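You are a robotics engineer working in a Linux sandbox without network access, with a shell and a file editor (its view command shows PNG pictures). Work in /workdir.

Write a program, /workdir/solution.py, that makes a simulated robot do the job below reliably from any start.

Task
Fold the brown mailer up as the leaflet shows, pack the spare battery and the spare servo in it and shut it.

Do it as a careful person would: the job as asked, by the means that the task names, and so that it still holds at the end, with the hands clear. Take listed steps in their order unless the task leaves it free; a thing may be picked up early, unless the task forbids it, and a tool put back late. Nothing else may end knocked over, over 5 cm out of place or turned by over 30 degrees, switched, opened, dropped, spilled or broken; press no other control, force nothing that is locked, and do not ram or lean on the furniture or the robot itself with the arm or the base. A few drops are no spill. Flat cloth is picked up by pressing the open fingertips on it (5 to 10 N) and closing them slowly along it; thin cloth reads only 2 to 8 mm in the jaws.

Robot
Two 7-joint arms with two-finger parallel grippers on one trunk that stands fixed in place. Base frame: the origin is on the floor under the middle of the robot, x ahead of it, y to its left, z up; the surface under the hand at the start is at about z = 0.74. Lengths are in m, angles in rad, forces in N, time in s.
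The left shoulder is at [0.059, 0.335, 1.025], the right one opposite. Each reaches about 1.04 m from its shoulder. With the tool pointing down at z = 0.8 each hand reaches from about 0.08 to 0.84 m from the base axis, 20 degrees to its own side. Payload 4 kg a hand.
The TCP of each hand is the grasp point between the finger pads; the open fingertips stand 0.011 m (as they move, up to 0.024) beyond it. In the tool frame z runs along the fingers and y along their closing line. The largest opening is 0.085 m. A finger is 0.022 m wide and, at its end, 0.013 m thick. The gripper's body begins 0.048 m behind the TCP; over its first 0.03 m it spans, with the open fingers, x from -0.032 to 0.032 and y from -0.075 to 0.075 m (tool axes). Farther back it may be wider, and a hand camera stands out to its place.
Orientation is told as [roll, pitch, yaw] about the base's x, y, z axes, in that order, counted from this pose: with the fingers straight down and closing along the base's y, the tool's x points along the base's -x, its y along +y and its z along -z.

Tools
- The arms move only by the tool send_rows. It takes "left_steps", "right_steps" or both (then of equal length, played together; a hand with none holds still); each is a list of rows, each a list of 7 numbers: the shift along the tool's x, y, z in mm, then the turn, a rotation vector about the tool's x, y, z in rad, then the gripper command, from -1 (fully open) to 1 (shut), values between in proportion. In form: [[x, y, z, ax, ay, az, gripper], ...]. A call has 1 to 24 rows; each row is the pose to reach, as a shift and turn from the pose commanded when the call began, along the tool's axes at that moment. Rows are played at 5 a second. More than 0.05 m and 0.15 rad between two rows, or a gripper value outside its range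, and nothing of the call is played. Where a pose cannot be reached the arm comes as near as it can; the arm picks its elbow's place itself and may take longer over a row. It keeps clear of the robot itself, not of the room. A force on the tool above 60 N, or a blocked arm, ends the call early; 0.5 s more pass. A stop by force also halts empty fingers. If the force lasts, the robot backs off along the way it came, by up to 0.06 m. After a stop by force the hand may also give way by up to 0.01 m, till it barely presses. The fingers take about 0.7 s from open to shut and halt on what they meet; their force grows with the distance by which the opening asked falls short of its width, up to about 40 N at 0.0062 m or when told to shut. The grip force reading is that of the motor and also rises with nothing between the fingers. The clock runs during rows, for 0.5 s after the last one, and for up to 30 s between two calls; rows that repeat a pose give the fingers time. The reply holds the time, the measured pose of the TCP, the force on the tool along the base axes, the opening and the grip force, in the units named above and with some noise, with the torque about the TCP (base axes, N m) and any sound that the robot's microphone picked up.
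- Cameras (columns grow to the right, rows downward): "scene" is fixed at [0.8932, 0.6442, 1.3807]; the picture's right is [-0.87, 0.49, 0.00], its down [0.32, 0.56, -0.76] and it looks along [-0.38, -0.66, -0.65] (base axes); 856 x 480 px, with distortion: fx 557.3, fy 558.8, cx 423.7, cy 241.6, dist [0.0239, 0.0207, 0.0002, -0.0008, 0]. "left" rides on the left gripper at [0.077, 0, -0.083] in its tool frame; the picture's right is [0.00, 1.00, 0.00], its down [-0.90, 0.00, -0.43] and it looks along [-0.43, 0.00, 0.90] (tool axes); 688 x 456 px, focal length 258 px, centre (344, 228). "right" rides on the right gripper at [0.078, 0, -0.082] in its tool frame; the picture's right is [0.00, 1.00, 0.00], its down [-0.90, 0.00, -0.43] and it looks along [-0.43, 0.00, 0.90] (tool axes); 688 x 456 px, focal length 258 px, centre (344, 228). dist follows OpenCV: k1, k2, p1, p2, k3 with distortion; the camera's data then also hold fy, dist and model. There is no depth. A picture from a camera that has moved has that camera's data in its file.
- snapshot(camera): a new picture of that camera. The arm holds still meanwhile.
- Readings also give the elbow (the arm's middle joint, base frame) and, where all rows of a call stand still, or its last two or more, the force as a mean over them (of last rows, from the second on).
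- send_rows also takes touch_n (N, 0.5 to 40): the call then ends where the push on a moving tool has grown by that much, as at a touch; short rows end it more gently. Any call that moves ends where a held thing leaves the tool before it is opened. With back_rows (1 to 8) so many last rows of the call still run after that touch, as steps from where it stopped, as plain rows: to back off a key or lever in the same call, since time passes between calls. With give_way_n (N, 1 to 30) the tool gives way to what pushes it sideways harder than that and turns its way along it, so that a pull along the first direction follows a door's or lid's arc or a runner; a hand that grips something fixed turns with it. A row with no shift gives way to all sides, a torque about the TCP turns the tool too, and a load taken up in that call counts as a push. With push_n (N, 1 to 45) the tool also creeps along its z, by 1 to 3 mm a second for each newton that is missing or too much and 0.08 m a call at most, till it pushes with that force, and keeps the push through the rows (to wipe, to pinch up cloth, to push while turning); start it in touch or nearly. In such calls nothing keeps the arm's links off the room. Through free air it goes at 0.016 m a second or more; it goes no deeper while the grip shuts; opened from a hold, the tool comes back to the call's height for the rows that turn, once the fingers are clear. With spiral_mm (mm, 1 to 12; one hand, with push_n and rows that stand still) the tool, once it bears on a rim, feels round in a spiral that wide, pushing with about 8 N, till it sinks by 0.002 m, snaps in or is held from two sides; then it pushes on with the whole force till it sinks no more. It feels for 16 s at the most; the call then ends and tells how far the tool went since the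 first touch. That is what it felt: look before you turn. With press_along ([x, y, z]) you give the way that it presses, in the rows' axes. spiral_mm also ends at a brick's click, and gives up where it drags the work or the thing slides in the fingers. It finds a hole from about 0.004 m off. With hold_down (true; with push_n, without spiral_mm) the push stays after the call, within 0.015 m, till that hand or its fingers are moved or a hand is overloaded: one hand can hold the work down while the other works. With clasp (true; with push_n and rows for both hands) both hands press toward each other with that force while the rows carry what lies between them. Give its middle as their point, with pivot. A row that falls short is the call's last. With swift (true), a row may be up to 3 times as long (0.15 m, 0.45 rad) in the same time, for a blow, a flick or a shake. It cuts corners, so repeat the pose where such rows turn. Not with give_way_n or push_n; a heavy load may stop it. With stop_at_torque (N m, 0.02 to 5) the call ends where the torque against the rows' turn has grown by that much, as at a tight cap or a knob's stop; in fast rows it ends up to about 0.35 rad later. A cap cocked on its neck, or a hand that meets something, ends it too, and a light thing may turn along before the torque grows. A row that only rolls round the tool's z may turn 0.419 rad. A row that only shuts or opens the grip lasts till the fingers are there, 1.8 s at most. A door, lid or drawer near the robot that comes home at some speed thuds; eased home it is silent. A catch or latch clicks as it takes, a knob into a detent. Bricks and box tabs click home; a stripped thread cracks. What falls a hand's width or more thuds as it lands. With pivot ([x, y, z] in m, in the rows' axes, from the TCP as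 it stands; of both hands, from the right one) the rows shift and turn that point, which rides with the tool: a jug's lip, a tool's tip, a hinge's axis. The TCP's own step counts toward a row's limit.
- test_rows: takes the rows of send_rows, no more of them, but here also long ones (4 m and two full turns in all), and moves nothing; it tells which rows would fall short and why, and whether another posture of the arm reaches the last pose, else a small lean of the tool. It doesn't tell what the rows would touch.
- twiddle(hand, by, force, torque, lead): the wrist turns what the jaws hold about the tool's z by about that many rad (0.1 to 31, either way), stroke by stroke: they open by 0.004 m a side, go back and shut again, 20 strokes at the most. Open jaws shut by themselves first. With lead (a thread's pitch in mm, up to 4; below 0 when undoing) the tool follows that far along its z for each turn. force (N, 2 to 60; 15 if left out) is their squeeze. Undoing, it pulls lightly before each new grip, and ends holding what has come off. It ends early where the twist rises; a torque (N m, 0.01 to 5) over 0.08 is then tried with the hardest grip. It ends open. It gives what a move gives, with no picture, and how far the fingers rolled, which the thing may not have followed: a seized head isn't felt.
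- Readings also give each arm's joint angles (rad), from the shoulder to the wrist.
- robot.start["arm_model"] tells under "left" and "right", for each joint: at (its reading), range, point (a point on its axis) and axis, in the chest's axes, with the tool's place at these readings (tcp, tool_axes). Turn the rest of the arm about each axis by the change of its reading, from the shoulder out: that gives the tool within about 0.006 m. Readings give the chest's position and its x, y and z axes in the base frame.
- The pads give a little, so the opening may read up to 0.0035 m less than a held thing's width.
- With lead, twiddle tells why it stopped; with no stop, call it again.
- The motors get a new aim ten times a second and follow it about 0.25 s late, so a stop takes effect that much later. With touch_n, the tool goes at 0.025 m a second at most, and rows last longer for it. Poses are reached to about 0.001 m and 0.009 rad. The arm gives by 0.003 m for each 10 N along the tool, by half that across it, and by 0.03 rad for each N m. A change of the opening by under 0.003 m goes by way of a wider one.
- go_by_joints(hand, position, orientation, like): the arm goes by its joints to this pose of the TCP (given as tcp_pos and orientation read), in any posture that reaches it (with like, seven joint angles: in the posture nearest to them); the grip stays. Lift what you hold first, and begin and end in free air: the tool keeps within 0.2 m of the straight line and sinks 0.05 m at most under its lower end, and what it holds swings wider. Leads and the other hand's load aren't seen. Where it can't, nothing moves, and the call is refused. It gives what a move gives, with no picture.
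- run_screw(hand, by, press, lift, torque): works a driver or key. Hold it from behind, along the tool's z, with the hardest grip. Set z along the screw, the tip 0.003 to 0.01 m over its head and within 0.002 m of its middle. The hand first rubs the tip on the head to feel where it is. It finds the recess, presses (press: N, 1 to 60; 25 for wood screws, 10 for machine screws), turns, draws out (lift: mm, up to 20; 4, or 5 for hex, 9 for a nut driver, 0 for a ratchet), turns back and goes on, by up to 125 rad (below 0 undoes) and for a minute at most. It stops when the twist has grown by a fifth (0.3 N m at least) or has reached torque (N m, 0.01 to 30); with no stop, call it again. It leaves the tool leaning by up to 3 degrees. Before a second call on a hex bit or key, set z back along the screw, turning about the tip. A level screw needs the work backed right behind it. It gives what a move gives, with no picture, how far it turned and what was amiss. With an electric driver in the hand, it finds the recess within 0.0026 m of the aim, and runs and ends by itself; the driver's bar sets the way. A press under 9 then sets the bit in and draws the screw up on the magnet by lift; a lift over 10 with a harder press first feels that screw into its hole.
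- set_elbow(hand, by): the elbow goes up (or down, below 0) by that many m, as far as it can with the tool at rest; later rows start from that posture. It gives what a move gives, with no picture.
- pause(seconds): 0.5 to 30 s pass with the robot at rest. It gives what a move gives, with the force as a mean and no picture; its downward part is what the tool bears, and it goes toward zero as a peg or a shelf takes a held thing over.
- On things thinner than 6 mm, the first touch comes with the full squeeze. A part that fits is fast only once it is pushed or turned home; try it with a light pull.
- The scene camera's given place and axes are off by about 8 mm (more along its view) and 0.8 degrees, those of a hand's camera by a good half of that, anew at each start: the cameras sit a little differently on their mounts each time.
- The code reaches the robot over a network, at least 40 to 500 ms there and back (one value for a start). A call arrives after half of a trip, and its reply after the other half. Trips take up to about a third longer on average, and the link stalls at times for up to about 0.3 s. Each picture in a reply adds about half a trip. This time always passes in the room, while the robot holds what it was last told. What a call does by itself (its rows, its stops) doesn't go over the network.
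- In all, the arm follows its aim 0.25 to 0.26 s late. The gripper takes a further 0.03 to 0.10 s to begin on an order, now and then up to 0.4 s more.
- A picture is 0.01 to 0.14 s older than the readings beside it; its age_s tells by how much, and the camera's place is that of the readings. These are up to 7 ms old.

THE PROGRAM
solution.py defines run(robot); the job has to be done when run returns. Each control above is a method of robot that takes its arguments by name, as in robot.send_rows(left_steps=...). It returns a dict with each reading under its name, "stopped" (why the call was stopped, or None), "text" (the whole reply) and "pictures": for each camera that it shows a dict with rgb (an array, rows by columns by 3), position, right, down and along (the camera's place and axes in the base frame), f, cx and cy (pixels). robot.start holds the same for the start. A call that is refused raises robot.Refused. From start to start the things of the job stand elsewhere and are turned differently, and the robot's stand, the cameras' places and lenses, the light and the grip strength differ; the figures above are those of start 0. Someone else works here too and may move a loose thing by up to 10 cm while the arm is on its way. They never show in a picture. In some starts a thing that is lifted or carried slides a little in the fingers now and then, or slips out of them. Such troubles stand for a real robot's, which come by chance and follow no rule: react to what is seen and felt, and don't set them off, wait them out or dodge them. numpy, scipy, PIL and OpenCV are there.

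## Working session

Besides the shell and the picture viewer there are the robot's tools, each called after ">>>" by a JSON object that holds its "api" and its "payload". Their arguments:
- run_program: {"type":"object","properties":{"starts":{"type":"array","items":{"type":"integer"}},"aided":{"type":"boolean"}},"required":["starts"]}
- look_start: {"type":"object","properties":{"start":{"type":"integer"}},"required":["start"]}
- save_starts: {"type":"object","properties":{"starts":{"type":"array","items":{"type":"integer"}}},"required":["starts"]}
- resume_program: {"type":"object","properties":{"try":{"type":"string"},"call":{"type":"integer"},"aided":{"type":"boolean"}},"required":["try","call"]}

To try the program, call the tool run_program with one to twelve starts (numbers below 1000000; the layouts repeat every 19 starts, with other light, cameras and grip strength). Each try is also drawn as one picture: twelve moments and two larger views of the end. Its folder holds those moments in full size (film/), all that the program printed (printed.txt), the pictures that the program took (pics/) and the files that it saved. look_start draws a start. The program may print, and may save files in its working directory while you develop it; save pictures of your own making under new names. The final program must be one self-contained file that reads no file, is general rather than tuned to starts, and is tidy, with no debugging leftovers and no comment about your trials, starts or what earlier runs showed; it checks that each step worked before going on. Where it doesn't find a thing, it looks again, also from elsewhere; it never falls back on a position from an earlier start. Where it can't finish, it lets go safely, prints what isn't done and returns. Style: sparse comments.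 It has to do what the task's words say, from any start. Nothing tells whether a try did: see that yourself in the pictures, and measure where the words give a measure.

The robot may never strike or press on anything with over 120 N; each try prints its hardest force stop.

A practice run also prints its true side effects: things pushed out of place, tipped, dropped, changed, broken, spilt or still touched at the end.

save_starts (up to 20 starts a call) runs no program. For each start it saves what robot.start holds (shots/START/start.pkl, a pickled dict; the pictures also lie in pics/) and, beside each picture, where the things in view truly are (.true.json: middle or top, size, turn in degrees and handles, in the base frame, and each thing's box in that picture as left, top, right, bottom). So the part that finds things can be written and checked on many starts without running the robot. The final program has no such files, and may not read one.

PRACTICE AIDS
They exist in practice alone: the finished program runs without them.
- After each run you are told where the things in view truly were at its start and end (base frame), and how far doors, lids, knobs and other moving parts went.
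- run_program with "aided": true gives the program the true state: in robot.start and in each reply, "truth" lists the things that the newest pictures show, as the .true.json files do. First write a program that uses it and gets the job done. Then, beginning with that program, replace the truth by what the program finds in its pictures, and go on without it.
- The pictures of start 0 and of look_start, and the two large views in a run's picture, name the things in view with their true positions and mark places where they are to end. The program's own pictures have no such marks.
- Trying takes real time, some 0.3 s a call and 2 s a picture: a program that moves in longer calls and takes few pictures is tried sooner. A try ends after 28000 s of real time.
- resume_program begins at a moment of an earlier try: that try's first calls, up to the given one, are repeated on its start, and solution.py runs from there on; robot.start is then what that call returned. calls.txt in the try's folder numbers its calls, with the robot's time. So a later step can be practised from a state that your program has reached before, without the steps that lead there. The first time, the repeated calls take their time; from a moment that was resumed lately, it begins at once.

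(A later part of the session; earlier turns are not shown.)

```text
start 46: the program crashed; ended at 37 s after 22 calls; force stops 0; side effects: none; picture: runs/060_start46/film.png
truly, at the start (base frame, m): brown mailer middle [0.363, 0.096, 0.741], turned -106.0 degrees; spare battery middle [0.561, -0.059, 0.748], turned 131.0 degrees; brown mailer inside top [0.367, 0.095, 0.743], turned -106.0 degrees; spare servo middle [0.434, -0.165, 0.749], turned -67.0 degrees; red plug middle [0.634, -0.303, 0.746], turned 0.0 degrees; brown mailer right lid wing middle [0.478, -0.027, 0.741], turned to 0.0 degrees (shut 90.0, open 0.0); brown mailer left back ear middle [0.458, 0.167, 0.741], turned to 0.0 degrees (shut 90.0, open 0.0); brown mailer left outer wall middle [0.392, 0.197, 0.741], turned to -0.0 degrees (shut 90.0, open 0.0); brown mailer left wall top middle [0.401, 0.225, 0.741], turned to -0.0 degrees (shut 90.0, open 0.0); yellow plug middle [0.693, -0.301, 0.746], turned 0.0 degrees; brown mailer right back ear middle [0.406, -0.015, 0.741], turned to 0.0 degrees (shut 90.0, open 0.0); brown mailer back wall middle [0.434, 0.075, 0.741], turned to -0.0 degrees (shut 90.0, open 0.0); brown mailer left inner wall middle [0.409, 0.253, 0.741], turned to -0.0 degrees (shut 90.0, open 0.0); brown mailer left lid wing middle [0.526, 0.138, 0.741], turned to 0.0 degrees (shut 90.0, open 0.0); brown mailer left front ear middle [0.321, 0.207, 0.741], turned to -0.0 degrees (shut 90.0, open 0.0); brown mailer lid middle [0.502, 0.056, 0.741], turned to -0.0 degrees (shut 90.0, open 0.0)
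truly, at the end (base frame, m): brown mailer middle [0.363, 0.096, 0.742], turned -106.0 degrees; spare battery middle [0.561, -0.059, 0.748], turned 131.0 degrees; brown mailer inside top [0.367, 0.095, 0.743], turned -106.0 degrees; spare servo middle [0.434, -0.165, 0.749], turned -67.0 degrees; brown mailer right lid wing middle [0.478, -0.027, 0.742], turned to -0.0 degrees (shut 90.0, open 0.0); brown mailer tuck flap middle [0.567, 0.037, 0.742], turned to -0.0 degrees (shut 90.0, open 0.0); brown mailer lid middle [0.502, 0.056, 0.742], turned to -0.0 degrees (shut 90.0, open 0.0); brown mailer right back ear middle [0.406, -0.015, 0.742], turned to 0.0 degrees (shut 90.0, open 0.0); red plug middle [0.634, -0.303, 0.746], turned 0.0 degrees; mailer leaflet middle [0.764, 0.076, 0.873], turned -82.0 degrees; brown mailer back wall middle [0.434, 0.075, 0.742], turned to 0.0 degrees (shut 90.0, open 0.0); yellow plug middle [0.693, -0.301, 0.746], turned 0.0 degrees; brown mailer left lid wing middle [0.526, 0.138, 0.742], turned to -0.0 degrees (shut 90.0, open 0.0); brown mailer right wall top middle [0.326, -0.034, 0.742], turned to -0.0 degrees (shut 90.0, open 0.0); brown mailer right outer wall middle [0.334, -0.005, 0.742], turned to 0.0 degrees (shut 90.0, open 0.0); brown mailer right inner wall middle [0.318, -0.062, 0.742], turned to -0.0 degrees (shut 90.0, open 0.0)
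truly, parts that move: brown mailer right lid wing turns from 90 (shut) to 0 (open) degrees: 0 at the start, 0 to 0 on the way, -0 at the end; brown mailer left back ear turns from 90 (shut) to 0 (open) degrees: 0 at the start, 0 to 0 on the way, 0 at the end; brown mailer left outer wall turns from 90 (shut) to 0 (open) degrees: -0 at the start, -0 to -0 on the way, 0 at the end; brown mailer left wall top turns from 90 (shut) to 0 (open) degrees: -0 at the start, -0 to -0 on the way, -0 at the end; brown mailer right back ear turns from 90 (shut) to 0 (open) degrees: 0 at the start, 0 to 0 on the way, 0 at the end; brown mailer back wall turns from 90 (shut) to 0 (open) degrees: -0 at the start, -0 to -0 on the way, 0 at the end; brown mailer left inner wall turns from 90 (shut) to 0 (open) degrees: -0 at the start, -0 to -0 on the way, -0 at the end; brown mailer left lid wing turns from 90 (shut) to 0 (open) degrees: 0 at the start, 0 to 0 on the way, -0 at the end
Traceback (most recent call last):
  File "solution.py", line 1651, in run
    while stages and job.attempt(*stages[0]): stages.pop(0)
                     ~~~~~~~~~~~^^^^^^^^^^^^
  File "solution.py", line 1626, in attempt
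    ok = Job.attempt(self, name, stage, *args)
  File "solution.py", line 1513, in attempt
    stage(*args)
    ~~~~~^^^^^^^
  File "solution.py", line 1208, in raise_front
    self.herd(0)
    ~~~~~~~~~^^^
  File "solution.py", line 1147, in herd
    if self.clear_way(self.table.grown(taken, 6)):
       ~~~~~~~~~~~~~~^^^^^^^^^^^^^^^^^^^^^^^^^^^^
  File "solution.py", line 1129, in clear_way
    s, pose, _ = self.sight(item)
                 ~~~~~~~~~~^^^^^^
  File "solution.py", line 1093, in sight
    return s, *min(ways, key=lambda way: max(self.table.crowding(way[0]), 1) + near * max(8 - self.room_at(way[0]), 0))
               ~~~^^^^^^^^^^^^^^^^^^^^^^^^^^^^^^^^^^^^^^^^^^^^^^^^^^^^^^^^^^^^^^^^^^^^^^^^^^^^^^^^^^^^^^^^^^^^^^^^^^^^^
  File "solution.py", line 1093, in <lambda>
    return s, *min(ways, key=lambda way: max(self.table.crowding(way[0]), 1) + near * max(8 - self.room_at(way[0]), 0))
                                                                                              ~~~~~~~~~~~~^^^^^^^^
  File "solution.py", line 996, in room_at
    return min(clearance(shifted(pose, *-pose[1][:, 2] * d), card[card[:, 2] > self.z + 8]) for d in (0, 40, 80, 120))
  File "solution.py", line 996, in <genexpr>
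    return min(clearance(shifted(pose, *-pose[1][:, 2] * d), card[card[:, 2] > self.z + 8]) for d in (0, 40, 80, 120))
               ~~~~~~~~~^^^^^^^^^^^^^^^^^^^^^^^^^^^^^^^^^^^^^^^^^^^^^^^^^^^^^^^^^^^^^^^^^^^
  File "solution.py", line 153, in clearance
    return np.maximum(boxes.min(1) - local, local - boxes.max(1)).max(2).min()
           ~~~~~~~~~~~~~~~~~~~~~~~~~~~~~~~~~~~~~~~~~~~~~~~~~~~~~~~~~~~~~~~~~^^
ValueError: zero-size array to reduction operation minimum which has no identity

start 48: the program crashed; ended at 41 s after 22 calls; force stops 0; side effects: none; picture: runs/060_start48/film.png
truly, at the start (base frame, m): brown mailer middle [0.308, 0.11, 0.741], turned -86.0 degrees; spare battery middle [0.344, -0.134, 0.748], turned 128.0 degrees; brown mailer inside top [0.312, 0.11, 0.743], turned -86.0 degrees; spare servo middle [0.422, -0.116, 0.749], turned 81.0 degrees; brown mailer left lid wing middle [0.447, 0.205, 0.741], turned to 0.0 degrees (shut 90.0, open 0.0); brown mailer tuck flap middle [0.52, 0.124, 0.741], turned to -0.0 degrees (shut 90.0, open 0.0); brown mailer left back ear middle [0.373, 0.209, 0.741], turned to 0.0 degrees (shut 90.0, open 0.0); brown mailer lid middle [0.452, 0.119, 0.741], turned to -0.0 degrees (shut 90.0, open 0.0); brown mailer right lid wing middle [0.458, 0.034, 0.741], turned to 0.0 degrees (shut 90.0, open 0.0); brown mailer left inner wall middle [0.298, 0.274, 0.741], turned to -0.0 degrees (shut 90.0, open 0.0); red plug middle [0.584, -0.353, 0.746], turned 0.0 degrees; brown mailer left wall top middle [0.299, 0.245, 0.741], turned to -0.0 degrees (shut 90.0, open 0.0); brown mailer back wall middle [0.381, 0.115, 0.741], turned to -0.0 degrees (shut 90.0, open 0.0); mailer leaflet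 middle [0.759, 0.074, 0.873], turned -84.0 degrees; brown mailer right back ear middle [0.385, 0.02, 0.741], turned to 0.0 degrees (shut 90.0, open 0.0); brown mailer left outer wall middle [0.301, 0.215, 0.741], turned to -0.0 degrees (shut 90.0, open 0.0)
truly, at the end (base frame, m): brown mailer middle [0.308, 0.11, 0.742], turned -86.0 degrees; spare battery middle [0.344, -0.134, 0.748], turned 128.0 degrees; brown mailer inside top [0.312, 0.11, 0.743], turned -86.0 degrees; spare servo middle [0.422, -0.116, 0.749], turned 81.0 degrees; brown mailer right inner wall middle [0.318, -0.053, 0.742], turned to -0.0 degrees (shut 90.0, open 0.0); brown mailer right wall top middle [0.317, -0.025, 0.742], turned to -0.0 degrees (shut 90.0, open 0.0); brown mailer right back ear middle [0.385, 0.02, 0.742], turned to 0.0 degrees (shut 90.0, open 0.0); brown mailer right lid wing middle [0.458, 0.033, 0.742], turned to -0.0 degrees (shut 90.0, open 0.0); brown mailer right outer wall middle [0.315, 0.005, 0.742], turned to 0.0 degrees (shut 90.0, open 0.0); brown mailer right front ear middle [0.243, 0.011, 0.742], turned to -0.0 degrees (shut 90.0, open 0.0); red plug middle [0.584, -0.353, 0.746], turned 0.0 degrees; brown mailer back wall middle [0.381, 0.115, 0.742], turned to 0.0 degrees (shut 90.0, open 0.0); brown mailer lid middle [0.452, 0.119, 0.742], turned to -0.0 degrees (shut 90.0, open 0.0); brown mailer left lid wing middle [0.447, 0.205, 0.742], turned to -0.0 degrees (shut 90.0, open 0.0); brown mailer left back ear middle [0.373, 0.209, 0.742], turned to 0.0 degrees (shut 90.0, open 0.0); yellow plug middle [0.643, -0.351, 0.746], turned 0.0 degrees
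truly, parts that move: brown mailer left lid wing turns from 90 (shut) to 0 (open) degrees: 0 at the start, 0 to 0 on the way, -0 at the end; brown mailer tuck flap turns from 90 (shut) to 0 (open) degrees: -0 at the start, -0 to -0 on the way, -0 at the end; brown mailer left back ear turns from 90 (shut) to 0 (open) degrees: 0 at the start, 0 to 0 on the way, 0 at the end; brown mailer lid turns from 90 (shut) to 0 (open) degrees: -0 at the start, -0 to -0 on the way, -0 at the end; brown mailer right lid wing turns from 90 (shut) to 0 (open) degrees: 0 at the start, 0 to 0 on the way, -0 at the end; brown mailer left inner wall turns from 90 (shut) to 0 (open) degrees: -0 at the start, -0 to -0 on the way, -0 at the end; brown mailer left wall top turns from 90 (shut) to 0 (open) degrees: -0 at the start, -0 to -0 on the way, -0 at the end; brown mailer back wall turns from 90 (shut) to 0 (open) degrees: -0 at the start, -0 to -0 on the way, 0 at the end
Traceback (most recent call last):
  File "solution.py", line 1651, in run
    while stages and job.attempt(*stages[0]): stages.pop(0)
                     ~~~~~~~~~~~^^^^^^^^^^^^
  File "solution.py", line 1626, in attempt
    ok = Job.attempt(self, name, stage, *args)
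  File "solution.py", line 1513, in attempt
    stage(*args)
    ~~~~~^^^^^^^
  File "solution.py", line 1208, in raise_front
    self.herd(0)
    ~~~~~~~~~^^^
  File "solution.py", line 1147, in herd
    if self.clear_way(self.table.grown(taken, 6)):
       ~~~~~~~~~~~~~~^^^^^^^^^^^^^^^^^^^^^^^^^^^^
  File "solution.py", line 1129, in clear_way
    s, pose, _ = self.sight(item)
                 ~~~~~~~~~~^^^^^^
  File "solution.py", line 1093, in sight
    return s, *min(ways, key=lambda way: max(self.table.crowding(way[0]), 1) + near * max(8 - self.room_at(way[0]), 0))
               ~~~^^^^^^^^^^^^^^^^^^^^^^^^^^^^^^^^^^^^^^^^^^^^^^^^^^^^^^^^^^^^^^^^^^^^^^^^^^^^^^^^^^^^^^^^^^^^^^^^^^^^^
  File "solution.py", line 1093, in <lambda>
    return s, *min(ways, key=lambda way: max(self.table.crowding(way[0]), 1) + near * max(8 - self.room_at(way[0]), 0))
                                                                                              ~~~~~~~~~~~~^^^^^^^^
  File "solution.py", line 996, in room_at
    return min(clearance(shifted(pose, *-pose[1][:, 2] * d), card[card[:, 2] > self.z + 8]) for d in (0, 40, 80, 120))
  File "solution.py", line 996, in <genexpr>
    return min(clearance(shifted(pose, *-pose[1][:, 2] * d), card[card[:, 2] > self.z + 8]) for d in (0, 40, 80, 120))
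               ~~~~~~~~~^^^^^^^^^^^^^^^^^^^^^^^^^^^^^^^^^^^^^^^^^^^^^^^^^^^^^^^^^^^^^^^^^^^
  File "solution.py", line 153, in clearance
    return np.maximum(boxes.min(1) - local, local - boxes.max(1)).max(2).min()
           ~~~~~~~~~~~~~~~~~~~~~~~~~~~~~~~~~~~~~~~~~~~~~~~~~~~~~~~~~~~~~~~~~^^
ValueError: zero-size array to reduction operation minimum which has no identity

start 49: the program crashed; ended at 47 s after 22 calls; force stops 0; side effects: none; picture: runs/060_start49/film.png
truly, at the start (base frame, m): brown mailer middle [0.448, 0.18, 0.741], turned -113.0 degrees; spare battery middle [0.478, -0.064, 0.748], turned -105.0 degrees; brown mailer inside top [0.451, 0.179, 0.743], turned -113.0 degrees; spare servo middle [0.477, -0.156, 0.749], turned 72.0 degrees; brown mailer front wall middle [0.381, 0.209, 0.741], turned to 0.0 degrees (shut 90.0, open 0.0); brown mailer right lid wing middle [0.547, 0.044, 0.741], turned to 0.0 degrees (shut 90.0, open 0.0); brown mailer left front ear middle [0.419, 0.295, 0.741], turned to -0.0 degrees (shut 90.0, open 0.0); brown mailer right front ear middle [0.345, 0.121, 0.741], turned to -0.0 degrees (shut 90.0, open 0.0); brown mailer back wall middle [0.515, 0.151, 0.741], turned to -0.0 degrees (shut 90.0, open 0.0); brown mailer left outer wall middle [0.489, 0.277, 0.741], turned to -0.0 degrees (shut 90.0, open 0.0); brown mailer right outer wall middle [0.407, 0.084, 0.741], turned to -0.0 degrees (shut 90.0, open 0.0); brown mailer right back ear middle [0.476, 0.065, 0.741], turned to 0.0 degrees (shut 90.0, open 0.0); brown mailer left wall top middle [0.501, 0.304, 0.741], turned to -0.0 degrees (shut 90.0, open 0.0); brown mailer right inner wall middle [0.384, 0.029, 0.741], turned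 to -0.0 degrees (shut 90.0, open 0.0); brown mailer right wall top middle [0.395, 0.056, 0.741], turned to -0.0 degrees (shut 90.0, open 0.0); brown mailer left back ear middle [0.551, 0.239, 0.741], turned to 0.0 degrees (shut 90.0, open 0.0)
truly, at the end (base frame, m): brown mailer middle [0.448, 0.18, 0.742], turned -113.0 degrees; spare battery middle [0.478, -0.064, 0.748], turned -105.0 degrees; brown mailer inside top [0.451, 0.179, 0.743], turned -113.0 degrees; spare servo middle [0.477, -0.156, 0.749], turned 72.0 degrees; brown mailer right inner wall middle [0.384, 0.029, 0.742], turned to -0.0 degrees (shut 90.0, open 0.0); brown mailer right lid wing middle [0.547, 0.044, 0.742], turned to -0.0 degrees (shut 90.0, open 0.0); brown mailer right back ear middle [0.476, 0.065, 0.742], turned to 0.0 degrees (shut 90.0, open 0.0); brown mailer right wall top middle [0.395, 0.056, 0.742], turned to -0.0 degrees (shut 90.0, open 0.0); brown mailer left front ear middle [0.419, 0.295, 0.742], turned to -0.0 degrees (shut 90.0, open 0.0); brown mailer left outer wall middle [0.489, 0.277, 0.742], turned to 0.0 degrees (shut 90.0, open 0.0); brown mailer left wall top middle [0.501, 0.304, 0.742], turned to -0.0 degrees (shut 90.0, open 0.0); brown mailer front wall middle [0.381, 0.209, 0.742], turned to -0.0 degrees (shut 90.0, open 0.0); brown mailer right outer wall middle [0.407, 0.084, 0.742], turned to 0.0 degrees (shut 90.0, open 0.0); brown mailer left inner wall middle [0.512, 0.331, 0.742], turned to -0.0 degrees (shut 90.0, open 0.0); yellow plug middle [0.743, -0.351, 0.746], turned 0.0 degrees; brown mailer left back ear middle [0.551, 0.239, 0.742], turned to 0.0 degrees (shut 90.0, open 0.0)
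truly, parts that move: brown mailer front wall turns from 90 (shut) to 0 (open) degrees: 0 at the start, 0 to 0 on the way, -0 at the end; brown mailer right lid wing turns from 90 (shut) to 0 (open) degrees: 0 at the start, 0 to 0 on the way, -0 at the end; brown mailer left front ear turns from 90 (shut) to 0 (open) degrees: -0 at the start, -0 to -0 on the way, -0 at the end; brown mailer right front ear turns from 90 (shut) to 0 (open) degrees: -0 at the start, -0 to -0 on the way, -0 at the end; brown mailer back wall turns from 90 (shut) to 0 (open) degrees: -0 at the start, -0 to -0 on the way, 0 at the end; brown mailer left outer wall turns from 90 (shut) to 0 (open) degrees: -0 at the start, -0 to -0 on the way, 0 at the end; brown mailer right outer wall turns from 90 (shut) to 0 (open) degrees: -0 at the start, -0 to -0 on the way, 0 at the end; brown mailer right back ear turns from 90 (shut) to 0 (open) degrees: 0 at the start, 0 to 0 on the way, 0 at the end
Traceback (most recent call last):
  File "solution.py", line 1651, in run
    while stages and job.attempt(*stages[0]): stages.pop(0)
                     ~~~~~~~~~~~^^^^^^^^^^^^
  File "solution.py", line 1626, in attempt
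    ok = Job.attempt(self, name, stage, *args)
  File "solution.py", line 1513, in attempt
    stage(*args)
    ~~~~~^^^^^^^
  File "solution.py", line 1208, in raise_front
    self.herd(0)
    ~~~~~~~~~^^^
  File "solution.py", line 1147, in herd
    if self.clear_way(self.table.grown(taken, 6)):
       ~~~~~~~~~~~~~~^^^^^^^^^^^^^^^^^^^^^^^^^^^^
  File "solution.py", line 1129, in clear_way
    s, pose, _ = self.sight(item)
                 ~~~~~~~~~~^^^^^^
  File "solution.py", line 1093, in sight
    return s, *min(ways, key=lambda way: max(self.table.crowding(way[0]), 1) + near * max(8 - self.room_at(way[0]), 0))
               ~~~^^^^^^^^^^^^^^^^^^^^^^^^^^^^^^^^^^^^^^^^^^^^^^^^^^^^^^^^^^^^^^^^^^^^^^^^^^^^^^^^^^^^^^^^^^^^^^^^^^^^^
  File "solution.py", line 1093, in <lambda>
    return s, *min(ways, key=lambda way: max(self.table.crowding(way[0]), 1) + near * max(8 - self.room_at(way[0]), 0))
                                                                                              ~~~~~~~~~~~~^^^^^^^^
  File "solution.py", line 996, in room_at
    return min(clearance(shifted(pose, *-pose[1][:, 2] * d), card[card[:, 2] > self.z + 8]) for d in (0, 40, 80, 120))
  File "solution.py", line 996, in <genexpr>
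    return min(clearance(shifted(pose, *-pose[1][:, 2] * d), card[card[:, 2] > self.z + 8]) for d in (0, 40, 80, 120))
               ~~~~~~~~~^^^^^^^^^^^^^^^^^^^^^^^^^^^^^^^^^^^^^^^^^^^^^^^^^^^^^^^^^^^^^^^^^^^
  File "solution.py", line 153, in clearance
    return np.maximum(boxes.min(1) - local, local - boxes.max(1)).max(2).min()
           ~~~~~~~~~~~~~~~~~~~~~~~~~~~~~~~~~~~~~~~~~~~~~~~~~~~~~~~~~~~~~~~~~^^
ValueError: zero-size array to reduction operation minimum which has no identity

start 50: the program crashed; ended at 37 s after 22 calls; force stops 0; side effects: none; picture: runs/060_start50/film.png
truly, at the start (base frame, m): brown mailer middle [0.492, 0.153, 0.741], turned -64.0 degrees; spare battery middle [0.541, -0.124, 0.748], turned -129.0 degrees; brown mailer inside top [0.496, 0.155, 0.743], turned -64.0 degrees; spare servo middle [0.386, -0.077, 0.749], turned -43.0 degrees; brown mailer left back ear middle [0.514, 0.27, 0.741], turned to 0.0 degrees (shut 90.0, open 0.0); brown mailer left outer wall middle [0.445, 0.247, 0.741], turned to -0.0 degrees (shut 90.0, open 0.0); brown mailer back wall middle [0.558, 0.186, 0.741], turned to -0.0 degrees (shut 90.0, open 0.0); brown mailer left wall top middle [0.432, 0.274, 0.741], turned to -0.0 degrees (shut 90.0, open 0.0); brown mailer left inner wall middle [0.419, 0.3, 0.741], turned to -0.0 degrees (shut 90.0, open 0.0); brown mailer left front ear middle [0.386, 0.206, 0.741], turned to -0.0 degrees (shut 90.0, open 0.0); brown mailer left lid wing middle [0.583, 0.295, 0.741], turned to 0.0 degrees (shut 90.0, open 0.0); brown mailer front wall middle [0.427, 0.121, 0.741], turned to 0.0 degrees (shut 90.0, open 0.0); brown mailer lid middle [0.621, 0.218, 0.741], turned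 to -0.0 degrees (shut 90.0, open 0.0); brown mailer right back ear middle [0.598, 0.1, 0.741], turned to 0.0 degrees (shut 90.0, open 0.0); brown mailer right outer wall middle [0.539, 0.059, 0.741], turned to -0.0 degrees (shut 90.0, open 0.0); brown mailer right lid wing middle [0.66, 0.141, 0.741], turned to 0.0 degrees (shut 90.0, open 0.0)
truly, at the end (base frame, m): brown mailer middle [0.492, 0.153, 0.742], turned -64.0 degrees; spare battery middle [0.541, -0.124, 0.748], turned -129.0 degrees; brown mailer inside top [0.496, 0.155, 0.743], turned -64.0 degrees; spare servo middle [0.386, -0.077, 0.749], turned -43.0 degrees; brown mailer right front ear middle [0.47, 0.037, 0.742], turned to -0.0 degrees (shut 90.0, open 0.0); brown mailer right inner wall middle [0.565, 0.007, 0.742], turned to -0.0 degrees (shut 90.0, open 0.0); brown mailer right wall top middle [0.552, 0.033, 0.742], turned to -0.0 degrees (shut 90.0, open 0.0); brown mailer right outer wall middle [0.539, 0.059, 0.742], turned to 0.0 degrees (shut 90.0, open 0.0); brown mailer front wall middle [0.427, 0.121, 0.742], turned to -0.0 degrees (shut 90.0, open 0.0); brown mailer left wall top middle [0.432, 0.274, 0.742], turned to -0.0 degrees (shut 90.0, open 0.0); brown mailer left outer wall middle [0.445, 0.247, 0.742], turned to 0.0 degrees (shut 90.0, open 0.0); brown mailer left inner wall middle [0.419, 0.3, 0.742], turned to -0.0 degrees (shut 90.0, open 0.0); brown mailer left front ear middle [0.386, 0.206, 0.742], turned to -0.0 degrees (shut 90.0, open 0.0); brown mailer left back ear middle [0.514, 0.27, 0.742], turned to 0.0 degrees (shut 90.0, open 0.0); brown mailer right back ear middle [0.598, 0.1, 0.742], turned to 0.0 degrees (shut 90.0, open 0.0); brown mailer back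 wall middle [0.558, 0.186, 0.742], turned to 0.0 degrees (shut 90.0, open 0.0)
truly, parts that move: brown mailer left back ear turns from 90 (shut) to 0 (open) degrees: 0 at the start, 0 to 0 on the way, 0 at the end; brown mailer left outer wall turns from 90 (shut) to 0 (open) degrees: -0 at the start, -0 to -0 on the way, 0 at the end; brown mailer back wall turns from 90 (shut) to 0 (open) degrees: -0 at the start, -0 to -0 on the way, 0 at the end; brown mailer left wall top turns from 90 (shut) to 0 (open) degrees: -0 at the start, -0 to -0 on the way, -0 at the end; brown mailer left inner wall turns from 90 (shut) to 0 (open) degrees: -0 at the start, -0 to -0 on the way, -0 at the end; brown mailer left front ear turns from 90 (shut) to 0 (open) degrees: -0 at the start, -0 to -0 on the way, -0 at the end; brown mailer left lid wing turns from 90 (shut) to 0 (open) degrees: 0 at the start, 0 to 0 on the way, -0 at the end; brown mailer front wall turns from 90 (shut) to 0 (open) degrees: 0 at the start, 0 to 0 on the way, -0 at the end
Traceback (most recent call last):
  File "solution.py", line 1651, in run
    while stages and job.attempt(*stages[0]): stages.pop(0)
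                     ~~~~~~~~~~~^^^^^^^^^^^^
  File "solution.py", line 1626, in attempt
    ok = Job.attempt(self, name, stage, *args)
  File "solution.py", line 1513, in attempt
    stage(*args)
    ~~~~~^^^^^^^
  File "solution.py", line 1208, in raise_front
    self.herd(0)
    ~~~~~~~~~^^^
  File "solution.py", line 1147, in herd
    if self.clear_way(self.table.grown(taken, 6)):
       ~~~~~~~~~~~~~~^^^^^^^^^^^^^^^^^^^^^^^^^^^^
  File "solution.py", line 1129, in clear_way
    s, pose, _ = self.sight(item)
                 ~~~~~~~~~~^^^^^^
  File "solution.py", line 1093, in sight
    return s, *min(ways, key=lambda way: max(self.table.crowding(way[0]), 1) + near * max(8 - self.room_at(way[0]), 0))
               ~~~^^^^^^^^^^^^^^^^^^^^^^^^^^^^^^^^^^^^^^^^^^^^^^^^^^^^^^^^^^^^^^^^^^^^^^^^^^^^^^^^^^^^^^^^^^^^^^^^^^^^^
  File "solution.py", line 1093, in <lambda>
    return s, *min(ways, key=lambda way: max(self.table.crowding(way[0]), 1) + near * max(8 - self.room_at(way[0]), 0))
                                                                                              ~~~~~~~~~~~~^^^^^^^^
  File "solution.py", line 996, in room_at
    return min(clearance(shifted(pose, *-pose[1][:, 2] * d), card[card[:, 2] > self.z + 8]) for d in (0, 40, 80, 120))
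  File "solution.py", line 996, in <genexpr>
    return min(clearance(shifted(pose, *-pose[1][:, 2] * d), card[card[:, 2] > self.z + 8]) for d in (0, 40, 80, 120))
               ~~~~~~~~~^^^^^^^^^^^^^^^^^^^^^^^^^^^^^^^^^^^^^^^^^^^^^^^^^^^^^^^^^^^^^^^^^^^
  File "solution.py", line 153, in clearance
    return np.maximum(boxes.min(1) - local, local - boxes.max(1)).max(2).min()
           ~~~~~~~~~~~~~~~~~~~~~~~~~~~~~~~~~~~~~~~~~~~~~~~~~~~~~~~~~~~~~~~~~^^
ValueError: zero-size array to reduction operation minimum which has no identity

start 51: the program crashed; ended at 41 s after 22 calls; force stops 0; side effects: none; picture: runs/060_start51/film.png
truly, at the start (base frame, m): brown mailer middle [0.354, 0.158, 0.741], turned -79.0 degrees; spare battery middle [0.413, -0.128, 0.748], turned 61.0 degrees; brown mailer inside top [0.358, 0.159, 0.743], turned -79.0 degrees; spare servo middle [0.312, -0.148, 0.749], turned -131.0 degrees; mailer leaflet middle [0.708, 0.226, 0.873], turned -77.0 degrees; brown mailer left lid wing middle [0.481, 0.269, 0.741], turned to 0.0 degrees (shut 90.0, open 0.0); brown mailer tuck flap middle [0.563, 0.197, 0.741], turned to -0.0 degrees (shut 90.0, open 0.0); brown mailer lid middle [0.497, 0.184, 0.741], turned to -0.0 degrees (shut 90.0, open 0.0); red plug middle [0.584, -0.353, 0.746], turned 0.0 degrees; brown mailer left back ear middle [0.407, 0.264, 0.741], turned to 0.0 degrees (shut 90.0, open 0.0); yellow plug middle [0.643, -0.351, 0.746], turned 0.0 degrees; brown mailer back wall middle [0.426, 0.171, 0.741], turned to -0.0 degrees (shut 90.0, open 0.0); brown mailer left wall top middle [0.33, 0.291, 0.741], turned to -0.0 degrees (shut 90.0, open 0.0); brown mailer left outer wall middle [0.335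, 0.261, 0.741], turned to -0.0 degrees (shut 90.0, open 0.0); brown mailer left inner wall middle [0.324, 0.319, 0.741], turned to -0.0 degrees (shut 90.0, open 0.0); brown mailer right lid wing middle [0.512, 0.1, 0.741], turned to 0.0 degrees (shut 90.0, open 0.0)
truly, at the end (base frame, m): brown mailer middle [0.354, 0.158, 0.741], turned -79.0 degrees; spare battery middle [0.413, -0.128, 0.748], turned 61.0 degrees; brown mailer inside top [0.358, 0.159, 0.743], turned -79.0 degrees; spare servo middle [0.312, -0.148, 0.749], turned -131.0 degrees; brown mailer right inner wall middle [0.384, -0.003, 0.742], turned to -0.0 degrees (shut 90.0, open 0.0); brown mailer right wall top middle [0.379, 0.025, 0.742], turned to -0.0 degrees (shut 90.0, open 0.0); brown mailer right outer wall middle [0.374, 0.055, 0.742], turned to 0.0 degrees (shut 90.0, open 0.0); brown mailer right back ear middle [0.442, 0.078, 0.742], turned to 0.0 degrees (shut 90.0, open 0.0); brown mailer right front ear middle [0.302, 0.052, 0.742], turned to -0.0 degrees (shut 90.0, open 0.0); brown mailer left back ear middle [0.407, 0.264, 0.742], turned to 0.0 degrees (shut 90.0, open 0.0); brown mailer left lid wing middle [0.481, 0.269, 0.742], turned to -0.0 degrees (shut 90.0, open 0.0); brown mailer right lid wing middle [0.512, 0.1, 0.742], turned to -0.0 degrees (shut 90.0, open 0.0); brown mailer left outer wall middle [0.335, 0.261, 0.742], turned to 0.0 degrees (shut 90.0, open 0.0); brown mailer back wall middle [0.426, 0.171, 0.742], turned to 0.0 degrees (shut 90.0, open 0.0); brown mailer left wall top middle [0.33, 0.29, 0.742], turned to -0.0 degrees (shut 90.0, open 0.0); brown mailer lid middle [0.497, 0.184, 0.742], turned to -0.0 degrees (shut 90.0, open 0.0)
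truly, parts that move: brown mailer left lid wing turns from 90 (shut) to 0 (open) degrees: 0 at the start, 0 to 0 on the way, -0 at the end; brown mailer tuck flap turns from 90 (shut) to 0 (open) degrees: -0 at the start, -0 to -0 on the way, -0 at the end; brown mailer lid turns from 90 (shut) to 0 (open) degrees: -0 at the start, -0 to -0 on the way, -0 at the end; brown mailer left back ear turns from 90 (shut) to 0 (open) degrees: 0 at the start, 0 to 0 on the way, 0 at the end; brown mailer back wall turns from 90 (shut) to 0 (open) degrees: -0 at the start, -0 to -0 on the way, 0 at the end; brown mailer left wall top turns from 90 (shut) to 0 (open) degrees: -0 at the start, -0 to -0 on the way, -0 at the end; brown mailer left outer wall turns from 90 (shut) to 0 (open) degrees: -0 at the start, -0 to -0 on the way, 0 at the end; brown mailer left inner wall turns from 90 (shut) to 0 (open) degrees: -0 at the start, -0 to -0 on the way, -0 at the end
Traceback (most recent call last):
  File "solution.py", line 1651, in run
    while stages and job.attempt(*stages[0]): stages.pop(0)
                     ~~~~~~~~~~~^^^^^^^^^^^^
  File "solution.py", line 1626, in attempt
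    ok = Job.attempt(self, name, stage, *args)
  File "solution.py", line 1513, in attempt
    stage(*args)
    ~~~~~^^^^^^^
  File "solution.py", line 1208, in raise_front
    self.herd(0)
    ~~~~~~~~~^^^
  File "solution.py", line 1147, in herd
    if self.clear_way(self.table.grown(taken, 6)):
       ~~~~~~~~~~~~~~^^^^^^^^^^^^^^^^^^^^^^^^^^^^
  File "solution.py", line 1129, in clear_way
    s, pose, _ = self.sight(item)
                 ~~~~~~~~~~^^^^^^
  File "solution.py", line 1093, in sight
    return s, *min(ways, key=lambda way: max(self.table.crowding(way[0]), 1) + near * max(8 - self.room_at(way[0]), 0))
               ~~~^^^^^^^^^^^^^^^^^^^^^^^^^^^^^^^^^^^^^^^^^^^^^^^^^^^^^^^^^^^^^^^^^^^^^^^^^^^^^^^^^^^^^^^^^^^^^^^^^^^^^
  File "solution.py", line 1093, in <lambda>
    return s, *min(ways, key=lambda way: max(self.table.crowding(way[0]), 1) + near * max(8 - self.room_at(way[0]), 0))
                                                                                              ~~~~~~~~~~~~^^^^^^^^
  File "solution.py", line 996, in room_at
    return min(clearance(shifted(pose, *-pose[1][:, 2] * d), card[card[:, 2] > self.z + 8]) for d in (0, 40, 80, 120))
  File "solution.py", line 996, in <genexpr>
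    return min(clearance(shifted(pose, *-pose[1][:, 2] * d), card[card[:, 2] > self.z + 8]) for d in (0, 40, 80, 120))
               ~~~~~~~~~^^^^^^^^^^^^^^^^^^^^^^^^^^^^^^^^^^^^^^^^^^^^^^^^^^^^^^^^^^^^^^^^^^^
  File "solution.py", line 153, in clearance
    return np.maximum(boxes.min(1) - local, local - boxes.max(1)).max(2).min()
           ~~~~~~~~~~~~~~~~~~~~~~~~~~~~~~~~~~~~~~~~~~~~~~~~~~~~~~~~~~~~~~~~~^^
ValueError: zero-size array to reduction operation minimum which has no identity

start 52: the program crashed; ended at 42 s after 22 calls; force stops 0; side effects: none; picture: runs/060_start52/film.png
truly, at the start (base frame, m): brown mailer middle [0.351, 0.024, 0.741], turned -106.0 degrees; spare battery middle [0.369, -0.174, 0.748], turned -65.0 degrees; brown mailer inside top [0.355, 0.023, 0.743], turned -106.0 degrees; spare servo middle [0.526, -0.267, 0.749], turned 147.0 degrees; brown mailer left lid wing middle [0.514, 0.066, 0.741], turned to 0.0 degrees (shut 90.0, open 0.0); mailer leaflet middle [0.737, 0.073, 0.873], turned -89.0 degrees; brown mailer left back ear middle [0.446, 0.095, 0.741], turned to 0.0 degrees (shut 90.0, open 0.0); brown mailer lid middle [0.49, -0.016, 0.741], turned to -0.0 degrees (shut 90.0, open 0.0); brown mailer tuck flap middle [0.555, -0.035, 0.741], turned to -0.0 degrees (shut 90.0, open 0.0); brown mailer back wall middle [0.422, 0.004, 0.741], turned to -0.0 degrees (shut 90.0, open 0.0); brown mailer left outer wall middle [0.381, 0.125, 0.741], turned to -0.0 degrees (shut 90.0, open 0.0); brown mailer left wall top middle [0.389, 0.154, 0.741], turned to -0.0 degrees (shut 90.0, open 0.0); brown mailer left inner wall middle [0.397, 0.181, 0.741], turned to -0.0 degrees (shut 90.0, open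 0.0); brown mailer right lid wing middle [0.466, -0.099, 0.741], turned to 0.0 degrees (shut 90.0, open 0.0); brown mailer right back ear middle [0.394, -0.087, 0.741], turned to 0.0 degrees (shut 90.0, open 0.0); brown mailer left front ear middle [0.309, 0.135, 0.741], turned to -0.0 degrees (shut 90.0, open 0.0)
truly, at the end (base frame, m): brown mailer middle [0.351, 0.024, 0.742], turned -106.0 degrees; spare battery middle [0.369, -0.174, 0.748], turned -65.0 degrees; brown mailer inside top [0.355, 0.023, 0.743], turned -106.0 degrees; spare servo middle [0.526, -0.267, 0.749], turned 147.0 degrees; brown mailer right inner wall middle [0.306, -0.133, 0.742], turned to -0.0 degrees (shut 90.0, open 0.0); brown mailer right wall top middle [0.314, -0.105, 0.742], turned to -0.0 degrees (shut 90.0, open 0.0); brown mailer right back ear middle [0.394, -0.087, 0.742], turned to 0.0 degrees (shut 90.0, open 0.0); brown mailer right lid wing middle [0.466, -0.099, 0.742], turned to -0.0 degrees (shut 90.0, open 0.0); brown mailer right outer wall middle [0.322, -0.077, 0.742], turned to 0.0 degrees (shut 90.0, open 0.0); brown mailer right front ear middle [0.256, -0.047, 0.742], turned to -0.0 degrees (shut 90.0, open 0.0); brown mailer back wall middle [0.422, 0.004, 0.742], turned to 0.0 degrees (shut 90.0, open 0.0); brown mailer lid middle [0.49, -0.016, 0.742], turned to -0.0 degrees (shut 90.0, open 0.0); brown mailer tuck flap middle [0.555, -0.035, 0.742], turned to -0.0 degrees (shut 90.0, open 0.0); brown mailer front wall middle [0.282, 0.044, 0.742], turned to -0.0 degrees (shut 90.0, open 0.0); brown mailer left inner wall middle [0.397, 0.181, 0.742], turned to -0.0 degrees (shut 90.0, open 0.0); brown mailer left wall top middle [0.389, 0.154, 0.742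], turned to -0.0 degrees (shut 90.0, open 0.0)
truly, parts that move: brown mailer left lid wing turns from 90 (shut) to 0 (open) degrees: 0 at the start, 0 to 0 on the way, 0 at the end; brown mailer left back ear turns from 90 (shut) to 0 (open) degrees: 0 at the start, 0 to 0 on the way, 0 at the end; brown mailer lid turns from 90 (shut) to 0 (open) degrees: -0 at the start, -0 to -0 on the way, -0 at the end; brown mailer tuck flap turns from 90 (shut) to 0 (open) degrees: -0 at the start, -0 to -0 on the way, -0 at the end; brown mailer back wall turns from 90 (shut) to 0 (open) degrees: -0 at the start, -0 to -0 on the way, 0 at the end; brown mailer left outer wall turns from 90 (shut) to 0 (open) degrees: -0 at the start, -0 to -0 on the way, 0 at the end; brown mailer left wall top turns from 90 (shut) to 0 (open) degrees: -0 at the start, -0 to -0 on the way, -0 at the end; brown mailer left inner wall turns from 90 (shut) to 0 (open) degrees: -0 at the start, -0 to -0 on the way, -0 at the end
Traceback (most recent call last):
  File "solution.py", line 1651, in run
    while stages and job.attempt(*stages[0]): stages.pop(0)
                     ~~~~~~~~~~~^^^^^^^^^^^^
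  File "solution.py", line 1626, in attempt
    ok = Job.attempt(self, name, stage, *args)
  File "solution.py", line 1513, in attempt
    stage(*args)
    ~~~~~^^^^^^^
  File "solution.py", line 1208, in raise_front
    self.herd(0)
    ~~~~~~~~~^^^
  File "solution.py", line 1147, in herd
    if self.clear_way(self.table.grown(taken, 6)):
       ~~~~~~~~~~~~~~^^^^^^^^^^^^^^^^^^^^^^^^^^^^
  File "solution.py", line 1129, in clear_way
    s, pose, _ = self.sight(item)
                 ~~~~~~~~~~^^^^^^
  File "solution.py", line 1093, in sight
    return s, *min(ways, key=lambda way: max(self.table.crowding(way[0]), 1) + near * max(8 - self.room_at(way[0]), 0))
               ~~~^^^^^^^^^^^^^^^^^^^^^^^^^^^^^^^^^^^^^^^^^^^^^^^^^^^^^^^^^^^^^^^^^^^^^^^^^^^^^^^^^^^^^^^^^^^^^^^^^^^^^
  File "solution.py", line 1093, in <lambda>
    return s, *min(ways, key=lambda way: max(self.table.crowding(way[0]), 1) + near * max(8 - self.room_at(way[0]), 0))
                                                                                              ~~~~~~~~~~~~^^^^^^^^
  File "solution.py", line 996, in room_at
    return min(clearance(shifted(pose, *-pose[1][:, 2] * d), card[card[:, 2] > self.z + 8]) for d in (0, 40, 80, 120))
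  File "solution.py", line 996, in <genexpr>
    return min(clearance(shifted(pose, *-pose[1][:, 2] * d), card[card[:, 2] > self.z + 8]) for d in (0, 40, 80, 120))
               ~~~~~~~~~^^^^^^^^^^^^^^^^^^^^^^^^^^^^^^^^^^^^^^^^^^^^^^^^^^^^^^^^^^^^^^^^^^^
  File "solution.py", line 153, in clearance
    return np.maximum(boxes.min(1) - local, local - boxes.max(1)).max(2).min()
           ~~~~~~~~~~~~~~~~~~~~~~~~~~~~~~~~~~~~~~~~~~~~~~~~~~~~~~~~~~~~~~~~~^^
ValueError: zero-size array to reduction operation minimum which has no identity

start 53: the program crashed; ended at 49 s after 24 calls; force stops 0; side effects: none; picture: runs/060_start53/film.png
truly, at the start (base frame, m): brown mailer middle [0.383, 0.183, 0.741], turned -82.0 degrees; spare battery middle [0.327, -0.045, 0.748], turned 50.0 degrees; brown mailer inside top [0.387, 0.184, 0.743], turned -82.0 degrees; spare servo middle [0.488, -0.01, 0.749], turned -177.0 degrees; brown mailer left lid wing middle [0.515, 0.288, 0.741], turned to 0.0 degrees (shut 90.0, open 0.0); brown mailer left back ear middle [0.441, 0.287, 0.741], turned to 0.0 degrees (shut 90.0, open 0.0); brown mailer right inner wall middle [0.405, 0.021, 0.741], turned to -0.0 degrees (shut 90.0, open 0.0); brown mailer right wall top middle [0.401, 0.049, 0.741], turned to -0.0 degrees (shut 90.0, open 0.0); brown mailer left inner wall middle [0.361, 0.345, 0.741], turned to -0.0 degrees (shut 90.0, open 0.0); brown mailer left wall top middle [0.365, 0.317, 0.741], turned to -0.0 degrees (shut 90.0, open 0.0); brown mailer right back ear middle [0.467, 0.099, 0.741], turned to 0.0 degrees (shut 90.0, open 0.0); brown mailer lid middle [0.526, 0.202, 0.741], turned to -0.0 degrees (shut 90.0, open 0.0); brown mailer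 left outer wall middle [0.369, 0.287, 0.741], turned to -0.0 degrees (shut 90.0, open 0.0); brown mailer right lid wing middle [0.538, 0.117, 0.741], turned to 0.0 degrees (shut 90.0, open 0.0); brown mailer tuck flap middle [0.593, 0.212, 0.741], turned to -0.0 degrees (shut 90.0, open 0.0); mailer leaflet middle [0.749, 0.223, 0.873], turned -99.0 degrees
truly, at the end (base frame, m): brown mailer middle [0.383, 0.183, 0.742], turned -82.0 degrees; spare battery middle [0.327, -0.045, 0.748], turned 50.0 degrees; brown mailer inside top [0.387, 0.184, 0.743], turned -82.0 degrees; spare servo middle [0.488, -0.01, 0.749], turned -177.0 degrees; brown mailer right inner wall middle [0.405, 0.021, 0.742], turned to -0.0 degrees (shut 90.0, open 0.0); brown mailer right wall top middle [0.401, 0.049, 0.742], turned to -0.0 degrees (shut 90.0, open 0.0); brown mailer right front ear middle [0.325, 0.079, 0.742], turned to -0.0 degrees (shut 90.0, open 0.0); brown mailer right outer wall middle [0.397, 0.079, 0.742], turned to 0.0 degrees (shut 90.0, open 0.0); brown mailer right back ear middle [0.467, 0.099, 0.742], turned to 0.0 degrees (shut 90.0, open 0.0); brown mailer front wall middle [0.311, 0.173, 0.742], turned to -0.0 degrees (shut 90.0, open 0.0); brown mailer left back ear middle [0.441, 0.287, 0.742], turned to 0.0 degrees (shut 90.0, open 0.0); brown mailer right lid wing middle [0.538, 0.117, 0.742], turned to -0.0 degrees (shut 90.0, open 0.0); brown mailer left outer wall middle [0.369, 0.287, 0.742], turned to 0.0 degrees (shut 90.0, open 0.0); brown mailer back wall middle [0.455, 0.193, 0.742], turned to 0.0 degrees (shut 90.0, open 0.0); brown mailer left wall top middle [0.365, 0.317, 0.742], turned to -0.0 degrees (shut 90.0, open 0.0); brown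 mailer left lid wing middle [0.515, 0.288, 0.742], turned to -0.0 degrees (shut 90.0, open 0.0)
truly, parts that move: brown mailer left lid wing turns from 90 (shut) to 0 (open) degrees: 0 at the start, 0 to 0 on the way, -0 at the end; brown mailer left back ear turns from 90 (shut) to 0 (open) degrees: 0 at the start, 0 to 0 on the way, 0 at the end; brown mailer right inner wall turns from 90 (shut) to 0 (open) degrees: -0 at the start, -0 to -0 on the way, -0 at the end; brown mailer right wall top turns from 90 (shut) to 0 (open) degrees: -0 at the start, -0 to -0 on the way, -0 at the end; brown mailer left inner wall turns from 90 (shut) to 0 (open) degrees: -0 at the start, -0 to -0 on the way, -0 at the end; brown mailer left wall top turns from 90 (shut) to 0 (open) degrees: -0 at the start, -0 to -0 on the way, -0 at the end; brown mailer right back ear turns from 90 (shut) to 0 (open) degrees: 0 at the start, 0 to 0 on the way, 0 at the end; brown mailer lid turns from 90 (shut) to 0 (open) degrees: -0 at the start, -0 to -0 on the way, -0 at the end
Traceback (most recent call last):
  File "solution.py", line 1651, in run
    while stages and job.attempt(*stages[0]): stages.pop(0)
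                     ~~~~~~~~~~~^^^^^^^^^^^^
  File "solution.py", line 1626, in attempt
    ok = Job.attempt(self, name, stage, *args)
  File "solution.py", line 1513, in attempt
    stage(*args)
    ~~~~~^^^^^^^
  File "solution.py", line 1208, in raise_front
    self.herd(0)
    ~~~~~~~~~^^^
  File "solution.py", line 1147, in herd
    if self.clear_way(self.table.grown(taken, 6)):
       ~~~~~~~~~~~~~~^^^^^^^^^^^^^^^^^^^^^^^^^^^^
  File "solution.py", line 1129, in clear_way
    s, pose, _ = self.sight(item)
                 ~~~~~~~~~~^^^^^^
  File "solution.py", line 1093, in sight
    return s, *min(ways, key=lambda way: max(self.table.crowding(way[0]), 1) + near * max(8 - self.room_at(way[0]), 0))
               ~~~^^^^^^^^^^^^^^^^^^^^^^^^^^^^^^^^^^^^^^^^^^^^^^^^^^^^^^^^^^^^^^^^^^^^^^^^^^^^^^^^^^^^^^^^^^^^^^^^^^^^^
  File "solution.py", line 1093, in <lambda>
    return s, *min(ways, key=lambda way: max(self.table.crowding(way[0]), 1) + near * max(8 - self.room_at(way[0]), 0))
                                                                                              ~~~~~~~~~~~~^^^^^^^^
  File "solution.py", line 996, in room_at
    return min(clearance(shifted(pose, *-pose[1][:, 2] * d), card[card[:, 2] > self.z + 8]) for d in (0, 40, 80, 120))
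  File "solution.py", line 996, in <genexpr>
    return min(clearance(shifted(pose, *-pose[1][:, 2] * d), card[card[:, 2] > self.z + 8]) for d in (0, 40, 80, 120))
               ~~~~~~~~~^^^^^^^^^^^^^^^^^^^^^^^^^^^^^^^^^^^^^^^^^^^^^^^^^^^^^^^^^^^^^^^^^^^
  File "solution.py", line 153, in clearance
    return np.maximum(boxes.min(1) - local, local - boxes.max(1)).max(2).min()
           ~~~~~~~~~~~~~~~~~~~~~~~~~~~~~~~~~~~~~~~~~~~~~~~~~~~~~~~~~~~~~~~~~^^
ValueError: zero-size array to reduction operation minimum which has no identity

start 55: the program crashed; ended at 56 s after 25 calls; force stops 0; side effects: none; picture: runs/060_start55/film.png
truly, at the start (base frame, m): brown mailer middle [0.458, 0.196, 0.741], turned -124.0 degrees; spare battery middle [0.358, -0.143, 0.748], turned -23.0 degrees; brown mailer inside top [0.461, 0.194, 0.743], turned -124.0 degrees; spare servo middle [0.318, -0.059, 0.749], turned -160.0 degrees; brown mailer left front ear middle [0.451, 0.315, 0.741], turned to -0.0 degrees (shut 90.0, open 0.0); brown mailer left outer wall middle [0.516, 0.284, 0.741], turned to -0.0 degrees (shut 90.0, open 0.0); brown mailer left wall top middle [0.532, 0.309, 0.741], turned to -0.0 degrees (shut 90.0, open 0.0); brown mailer front wall middle [0.397, 0.237, 0.741], turned to 0.0 degrees (shut 90.0, open 0.0); brown mailer left inner wall middle [0.548, 0.333, 0.741], turned to -0.0 degrees (shut 90.0, open 0.0); brown mailer left back ear middle [0.57, 0.236, 0.741], turned to 0.0 degrees (shut 90.0, open 0.0); brown mailer back wall middle [0.518, 0.156, 0.741], turned to -0.0 degrees (shut 90.0, open 0.0); brown mailer right lid wing middle [0.53, 0.045, 0.741], turned to 0.0 degrees (shut 90.0, open 0.0); brown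 mailer right back ear middle [0.464, 0.078, 0.741], turned to 0.0 degrees (shut 90.0, open 0.0); brown mailer right inner wall middle [0.367, 0.06, 0.741], turned to -0.0 degrees (shut 90.0, open 0.0); brown mailer right front ear middle [0.345, 0.157, 0.741], turned to -0.0 degrees (shut 90.0, open 0.0); brown mailer right wall top middle [0.383, 0.084, 0.741], turned to -0.0 degrees (shut 90.0, open 0.0)
truly, at the end (base frame, m): brown mailer middle [0.458, 0.196, 0.742], turned -124.0 degrees; spare battery middle [0.358, -0.143, 0.748], turned -23.0 degrees; brown mailer inside top [0.461, 0.194, 0.743], turned -124.0 degrees; spare servo middle [0.318, -0.059, 0.749], turned -160.0 degrees; brown mailer right inner wall middle [0.367, 0.06, 0.742], turned to -0.0 degrees (shut 90.0, open 0.0); brown mailer right wall top middle [0.383, 0.084, 0.742], turned to -0.0 degrees (shut 90.0, open 0.0); brown mailer right back ear middle [0.464, 0.078, 0.742], turned to 0.0 degrees (shut 90.0, open 0.0); brown mailer front wall middle [0.397, 0.237, 0.742], turned to -0.0 degrees (shut 90.0, open 0.0); brown mailer left front ear middle [0.451, 0.315, 0.742], turned to -0.0 degrees (shut 90.0, open 0.0); brown mailer right lid wing middle [0.53, 0.045, 0.742], turned to -0.0 degrees (shut 90.0, open 0.0); brown mailer left outer wall middle [0.516, 0.284, 0.742], turned to 0.0 degrees (shut 90.0, open 0.0); red plug middle [0.634, -0.303, 0.746], turned 0.0 degrees; brown mailer right outer wall middle [0.399, 0.109, 0.742], turned to 0.0 degrees (shut 90.0, open 0.0); brown mailer left wall top middle [0.532, 0.309, 0.742], turned to -0.0 degrees (shut 90.0, open 0.0); brown mailer left inner wall middle [0.548, 0.333, 0.742], turned to -0.0 degrees (shut 90.0, open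 0.0); brown mailer right front ear middle [0.345, 0.157, 0.742], turned to -0.0 degrees (shut 90.0, open 0.0)
truly, parts that move: brown mailer left front ear turns from 90 (shut) to 0 (open) degrees: -0 at the start, -0 to -0 on the way, -0 at the end; brown mailer left outer wall turns from 90 (shut) to 0 (open) degrees: -0 at the start, -0 to -0 on the way, 0 at the end; brown mailer left wall top turns from 90 (shut) to 0 (open) degrees: -0 at the start, -0 to -0 on the way, -0 at the end; brown mailer front wall turns from 90 (shut) to 0 (open) degrees: 0 at the start, 0 to 0 on the way, -0 at the end; brown mailer left inner wall turns from 90 (shut) to 0 (open) degrees: -0 at the start, -0 to -0 on the way, -0 at the end; brown mailer left back ear turns from 90 (shut) to 0 (open) degrees: 0 at the start, 0 to 0 on the way, 0 at the end; brown mailer back wall turns from 90 (shut) to 0 (open) degrees: -0 at the start, -0 to -0 on the way, 0 at the end; brown mailer right lid wing turns from 90 (shut) to 0 (open) degrees: 0 at the start, 0 to 0 on the way, -0 at the end
Traceback (most recent call last):
  File "solution.py", line 1651, in run
    while stages and job.attempt(*stages[0]): stages.pop(0)
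                     ~~~~~~~~~~~^^^^^^^^^^^^
  File "solution.py", line 1626, in attempt
    ok = Job.attempt(self, name, stage, *args)
  File "solution.py", line 1513, in attempt
    stage(*args)
    ~~~~~^^^^^^^
  File "solution.py", line 1208, in raise_front
    self.herd(0)
    ~~~~~~~~~^^^
  File "solution.py", line 1147, in herd
    if self.clear_way(self.table.grown(taken, 6)):
       ~~~~~~~~~~~~~~^^^^^^^^^^^^^^^^^^^^^^^^^^^^
  File "solution.py", line 1129, in clear_way
    s, pose, _ = self.sight(item)
                 ~~~~~~~~~~^^^^^^
  File "solution.py", line 1093, in sight
    return s, *min(ways, key=lambda way: max(self.table.crowding(way[0]), 1) + near * max(8 - self.room_at(way[0]), 0))
               ~~~^^^^^^^^^^^^^^^^^^^^^^^^^^^^^^^^^^^^^^^^^^^^^^^^^^^^^^^^^^^^^^^^^^^^^^^^^^^^^^^^^^^^^^^^^^^^^^^^^^^^^
  File "solution.py", line 1093, in <lambda>
    return s, *min(ways, key=lambda way: max(self.table.crowding(way[0]), 1) + near * max(8 - self.room_at(way[0]), 0))
                                                                                              ~~~~~~~~~~~~^^^^^^^^
  File "solution.py", line 996, in room_at
    return min(clearance(shifted(pose, *-pose[1][:, 2] * d), card[card[:, 2] > self.z + 8]) for d in (0, 40, 80, 120))
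  File "solution.py", line 996, in <genexpr>
    return min(clearance(shifted(pose, *-pose[1][:, 2] * d), card[card[:, 2] > self.z + 8]) for d in (0, 40, 80, 120))
               ~~~~~~~~~^^^^^^^^^^^^^^^^^^^^^^^^^^^^^^^^^^^^^^^^^^^^^^^^^^^^^^^^^^^^^^^^^^^
  File "solution.py", line 153, in clearance
    return np.maximum(boxes.min(1) - local, local - boxes.max(1)).max(2).min()
           ~~~~~~~~~~~~~~~~~~~~~~~~~~~~~~~~~~~~~~~~~~~~~~~~~~~~~~~~~~~~~~~~~^^
ValueError: zero-size array to reduction operation minimum which has no identity
```

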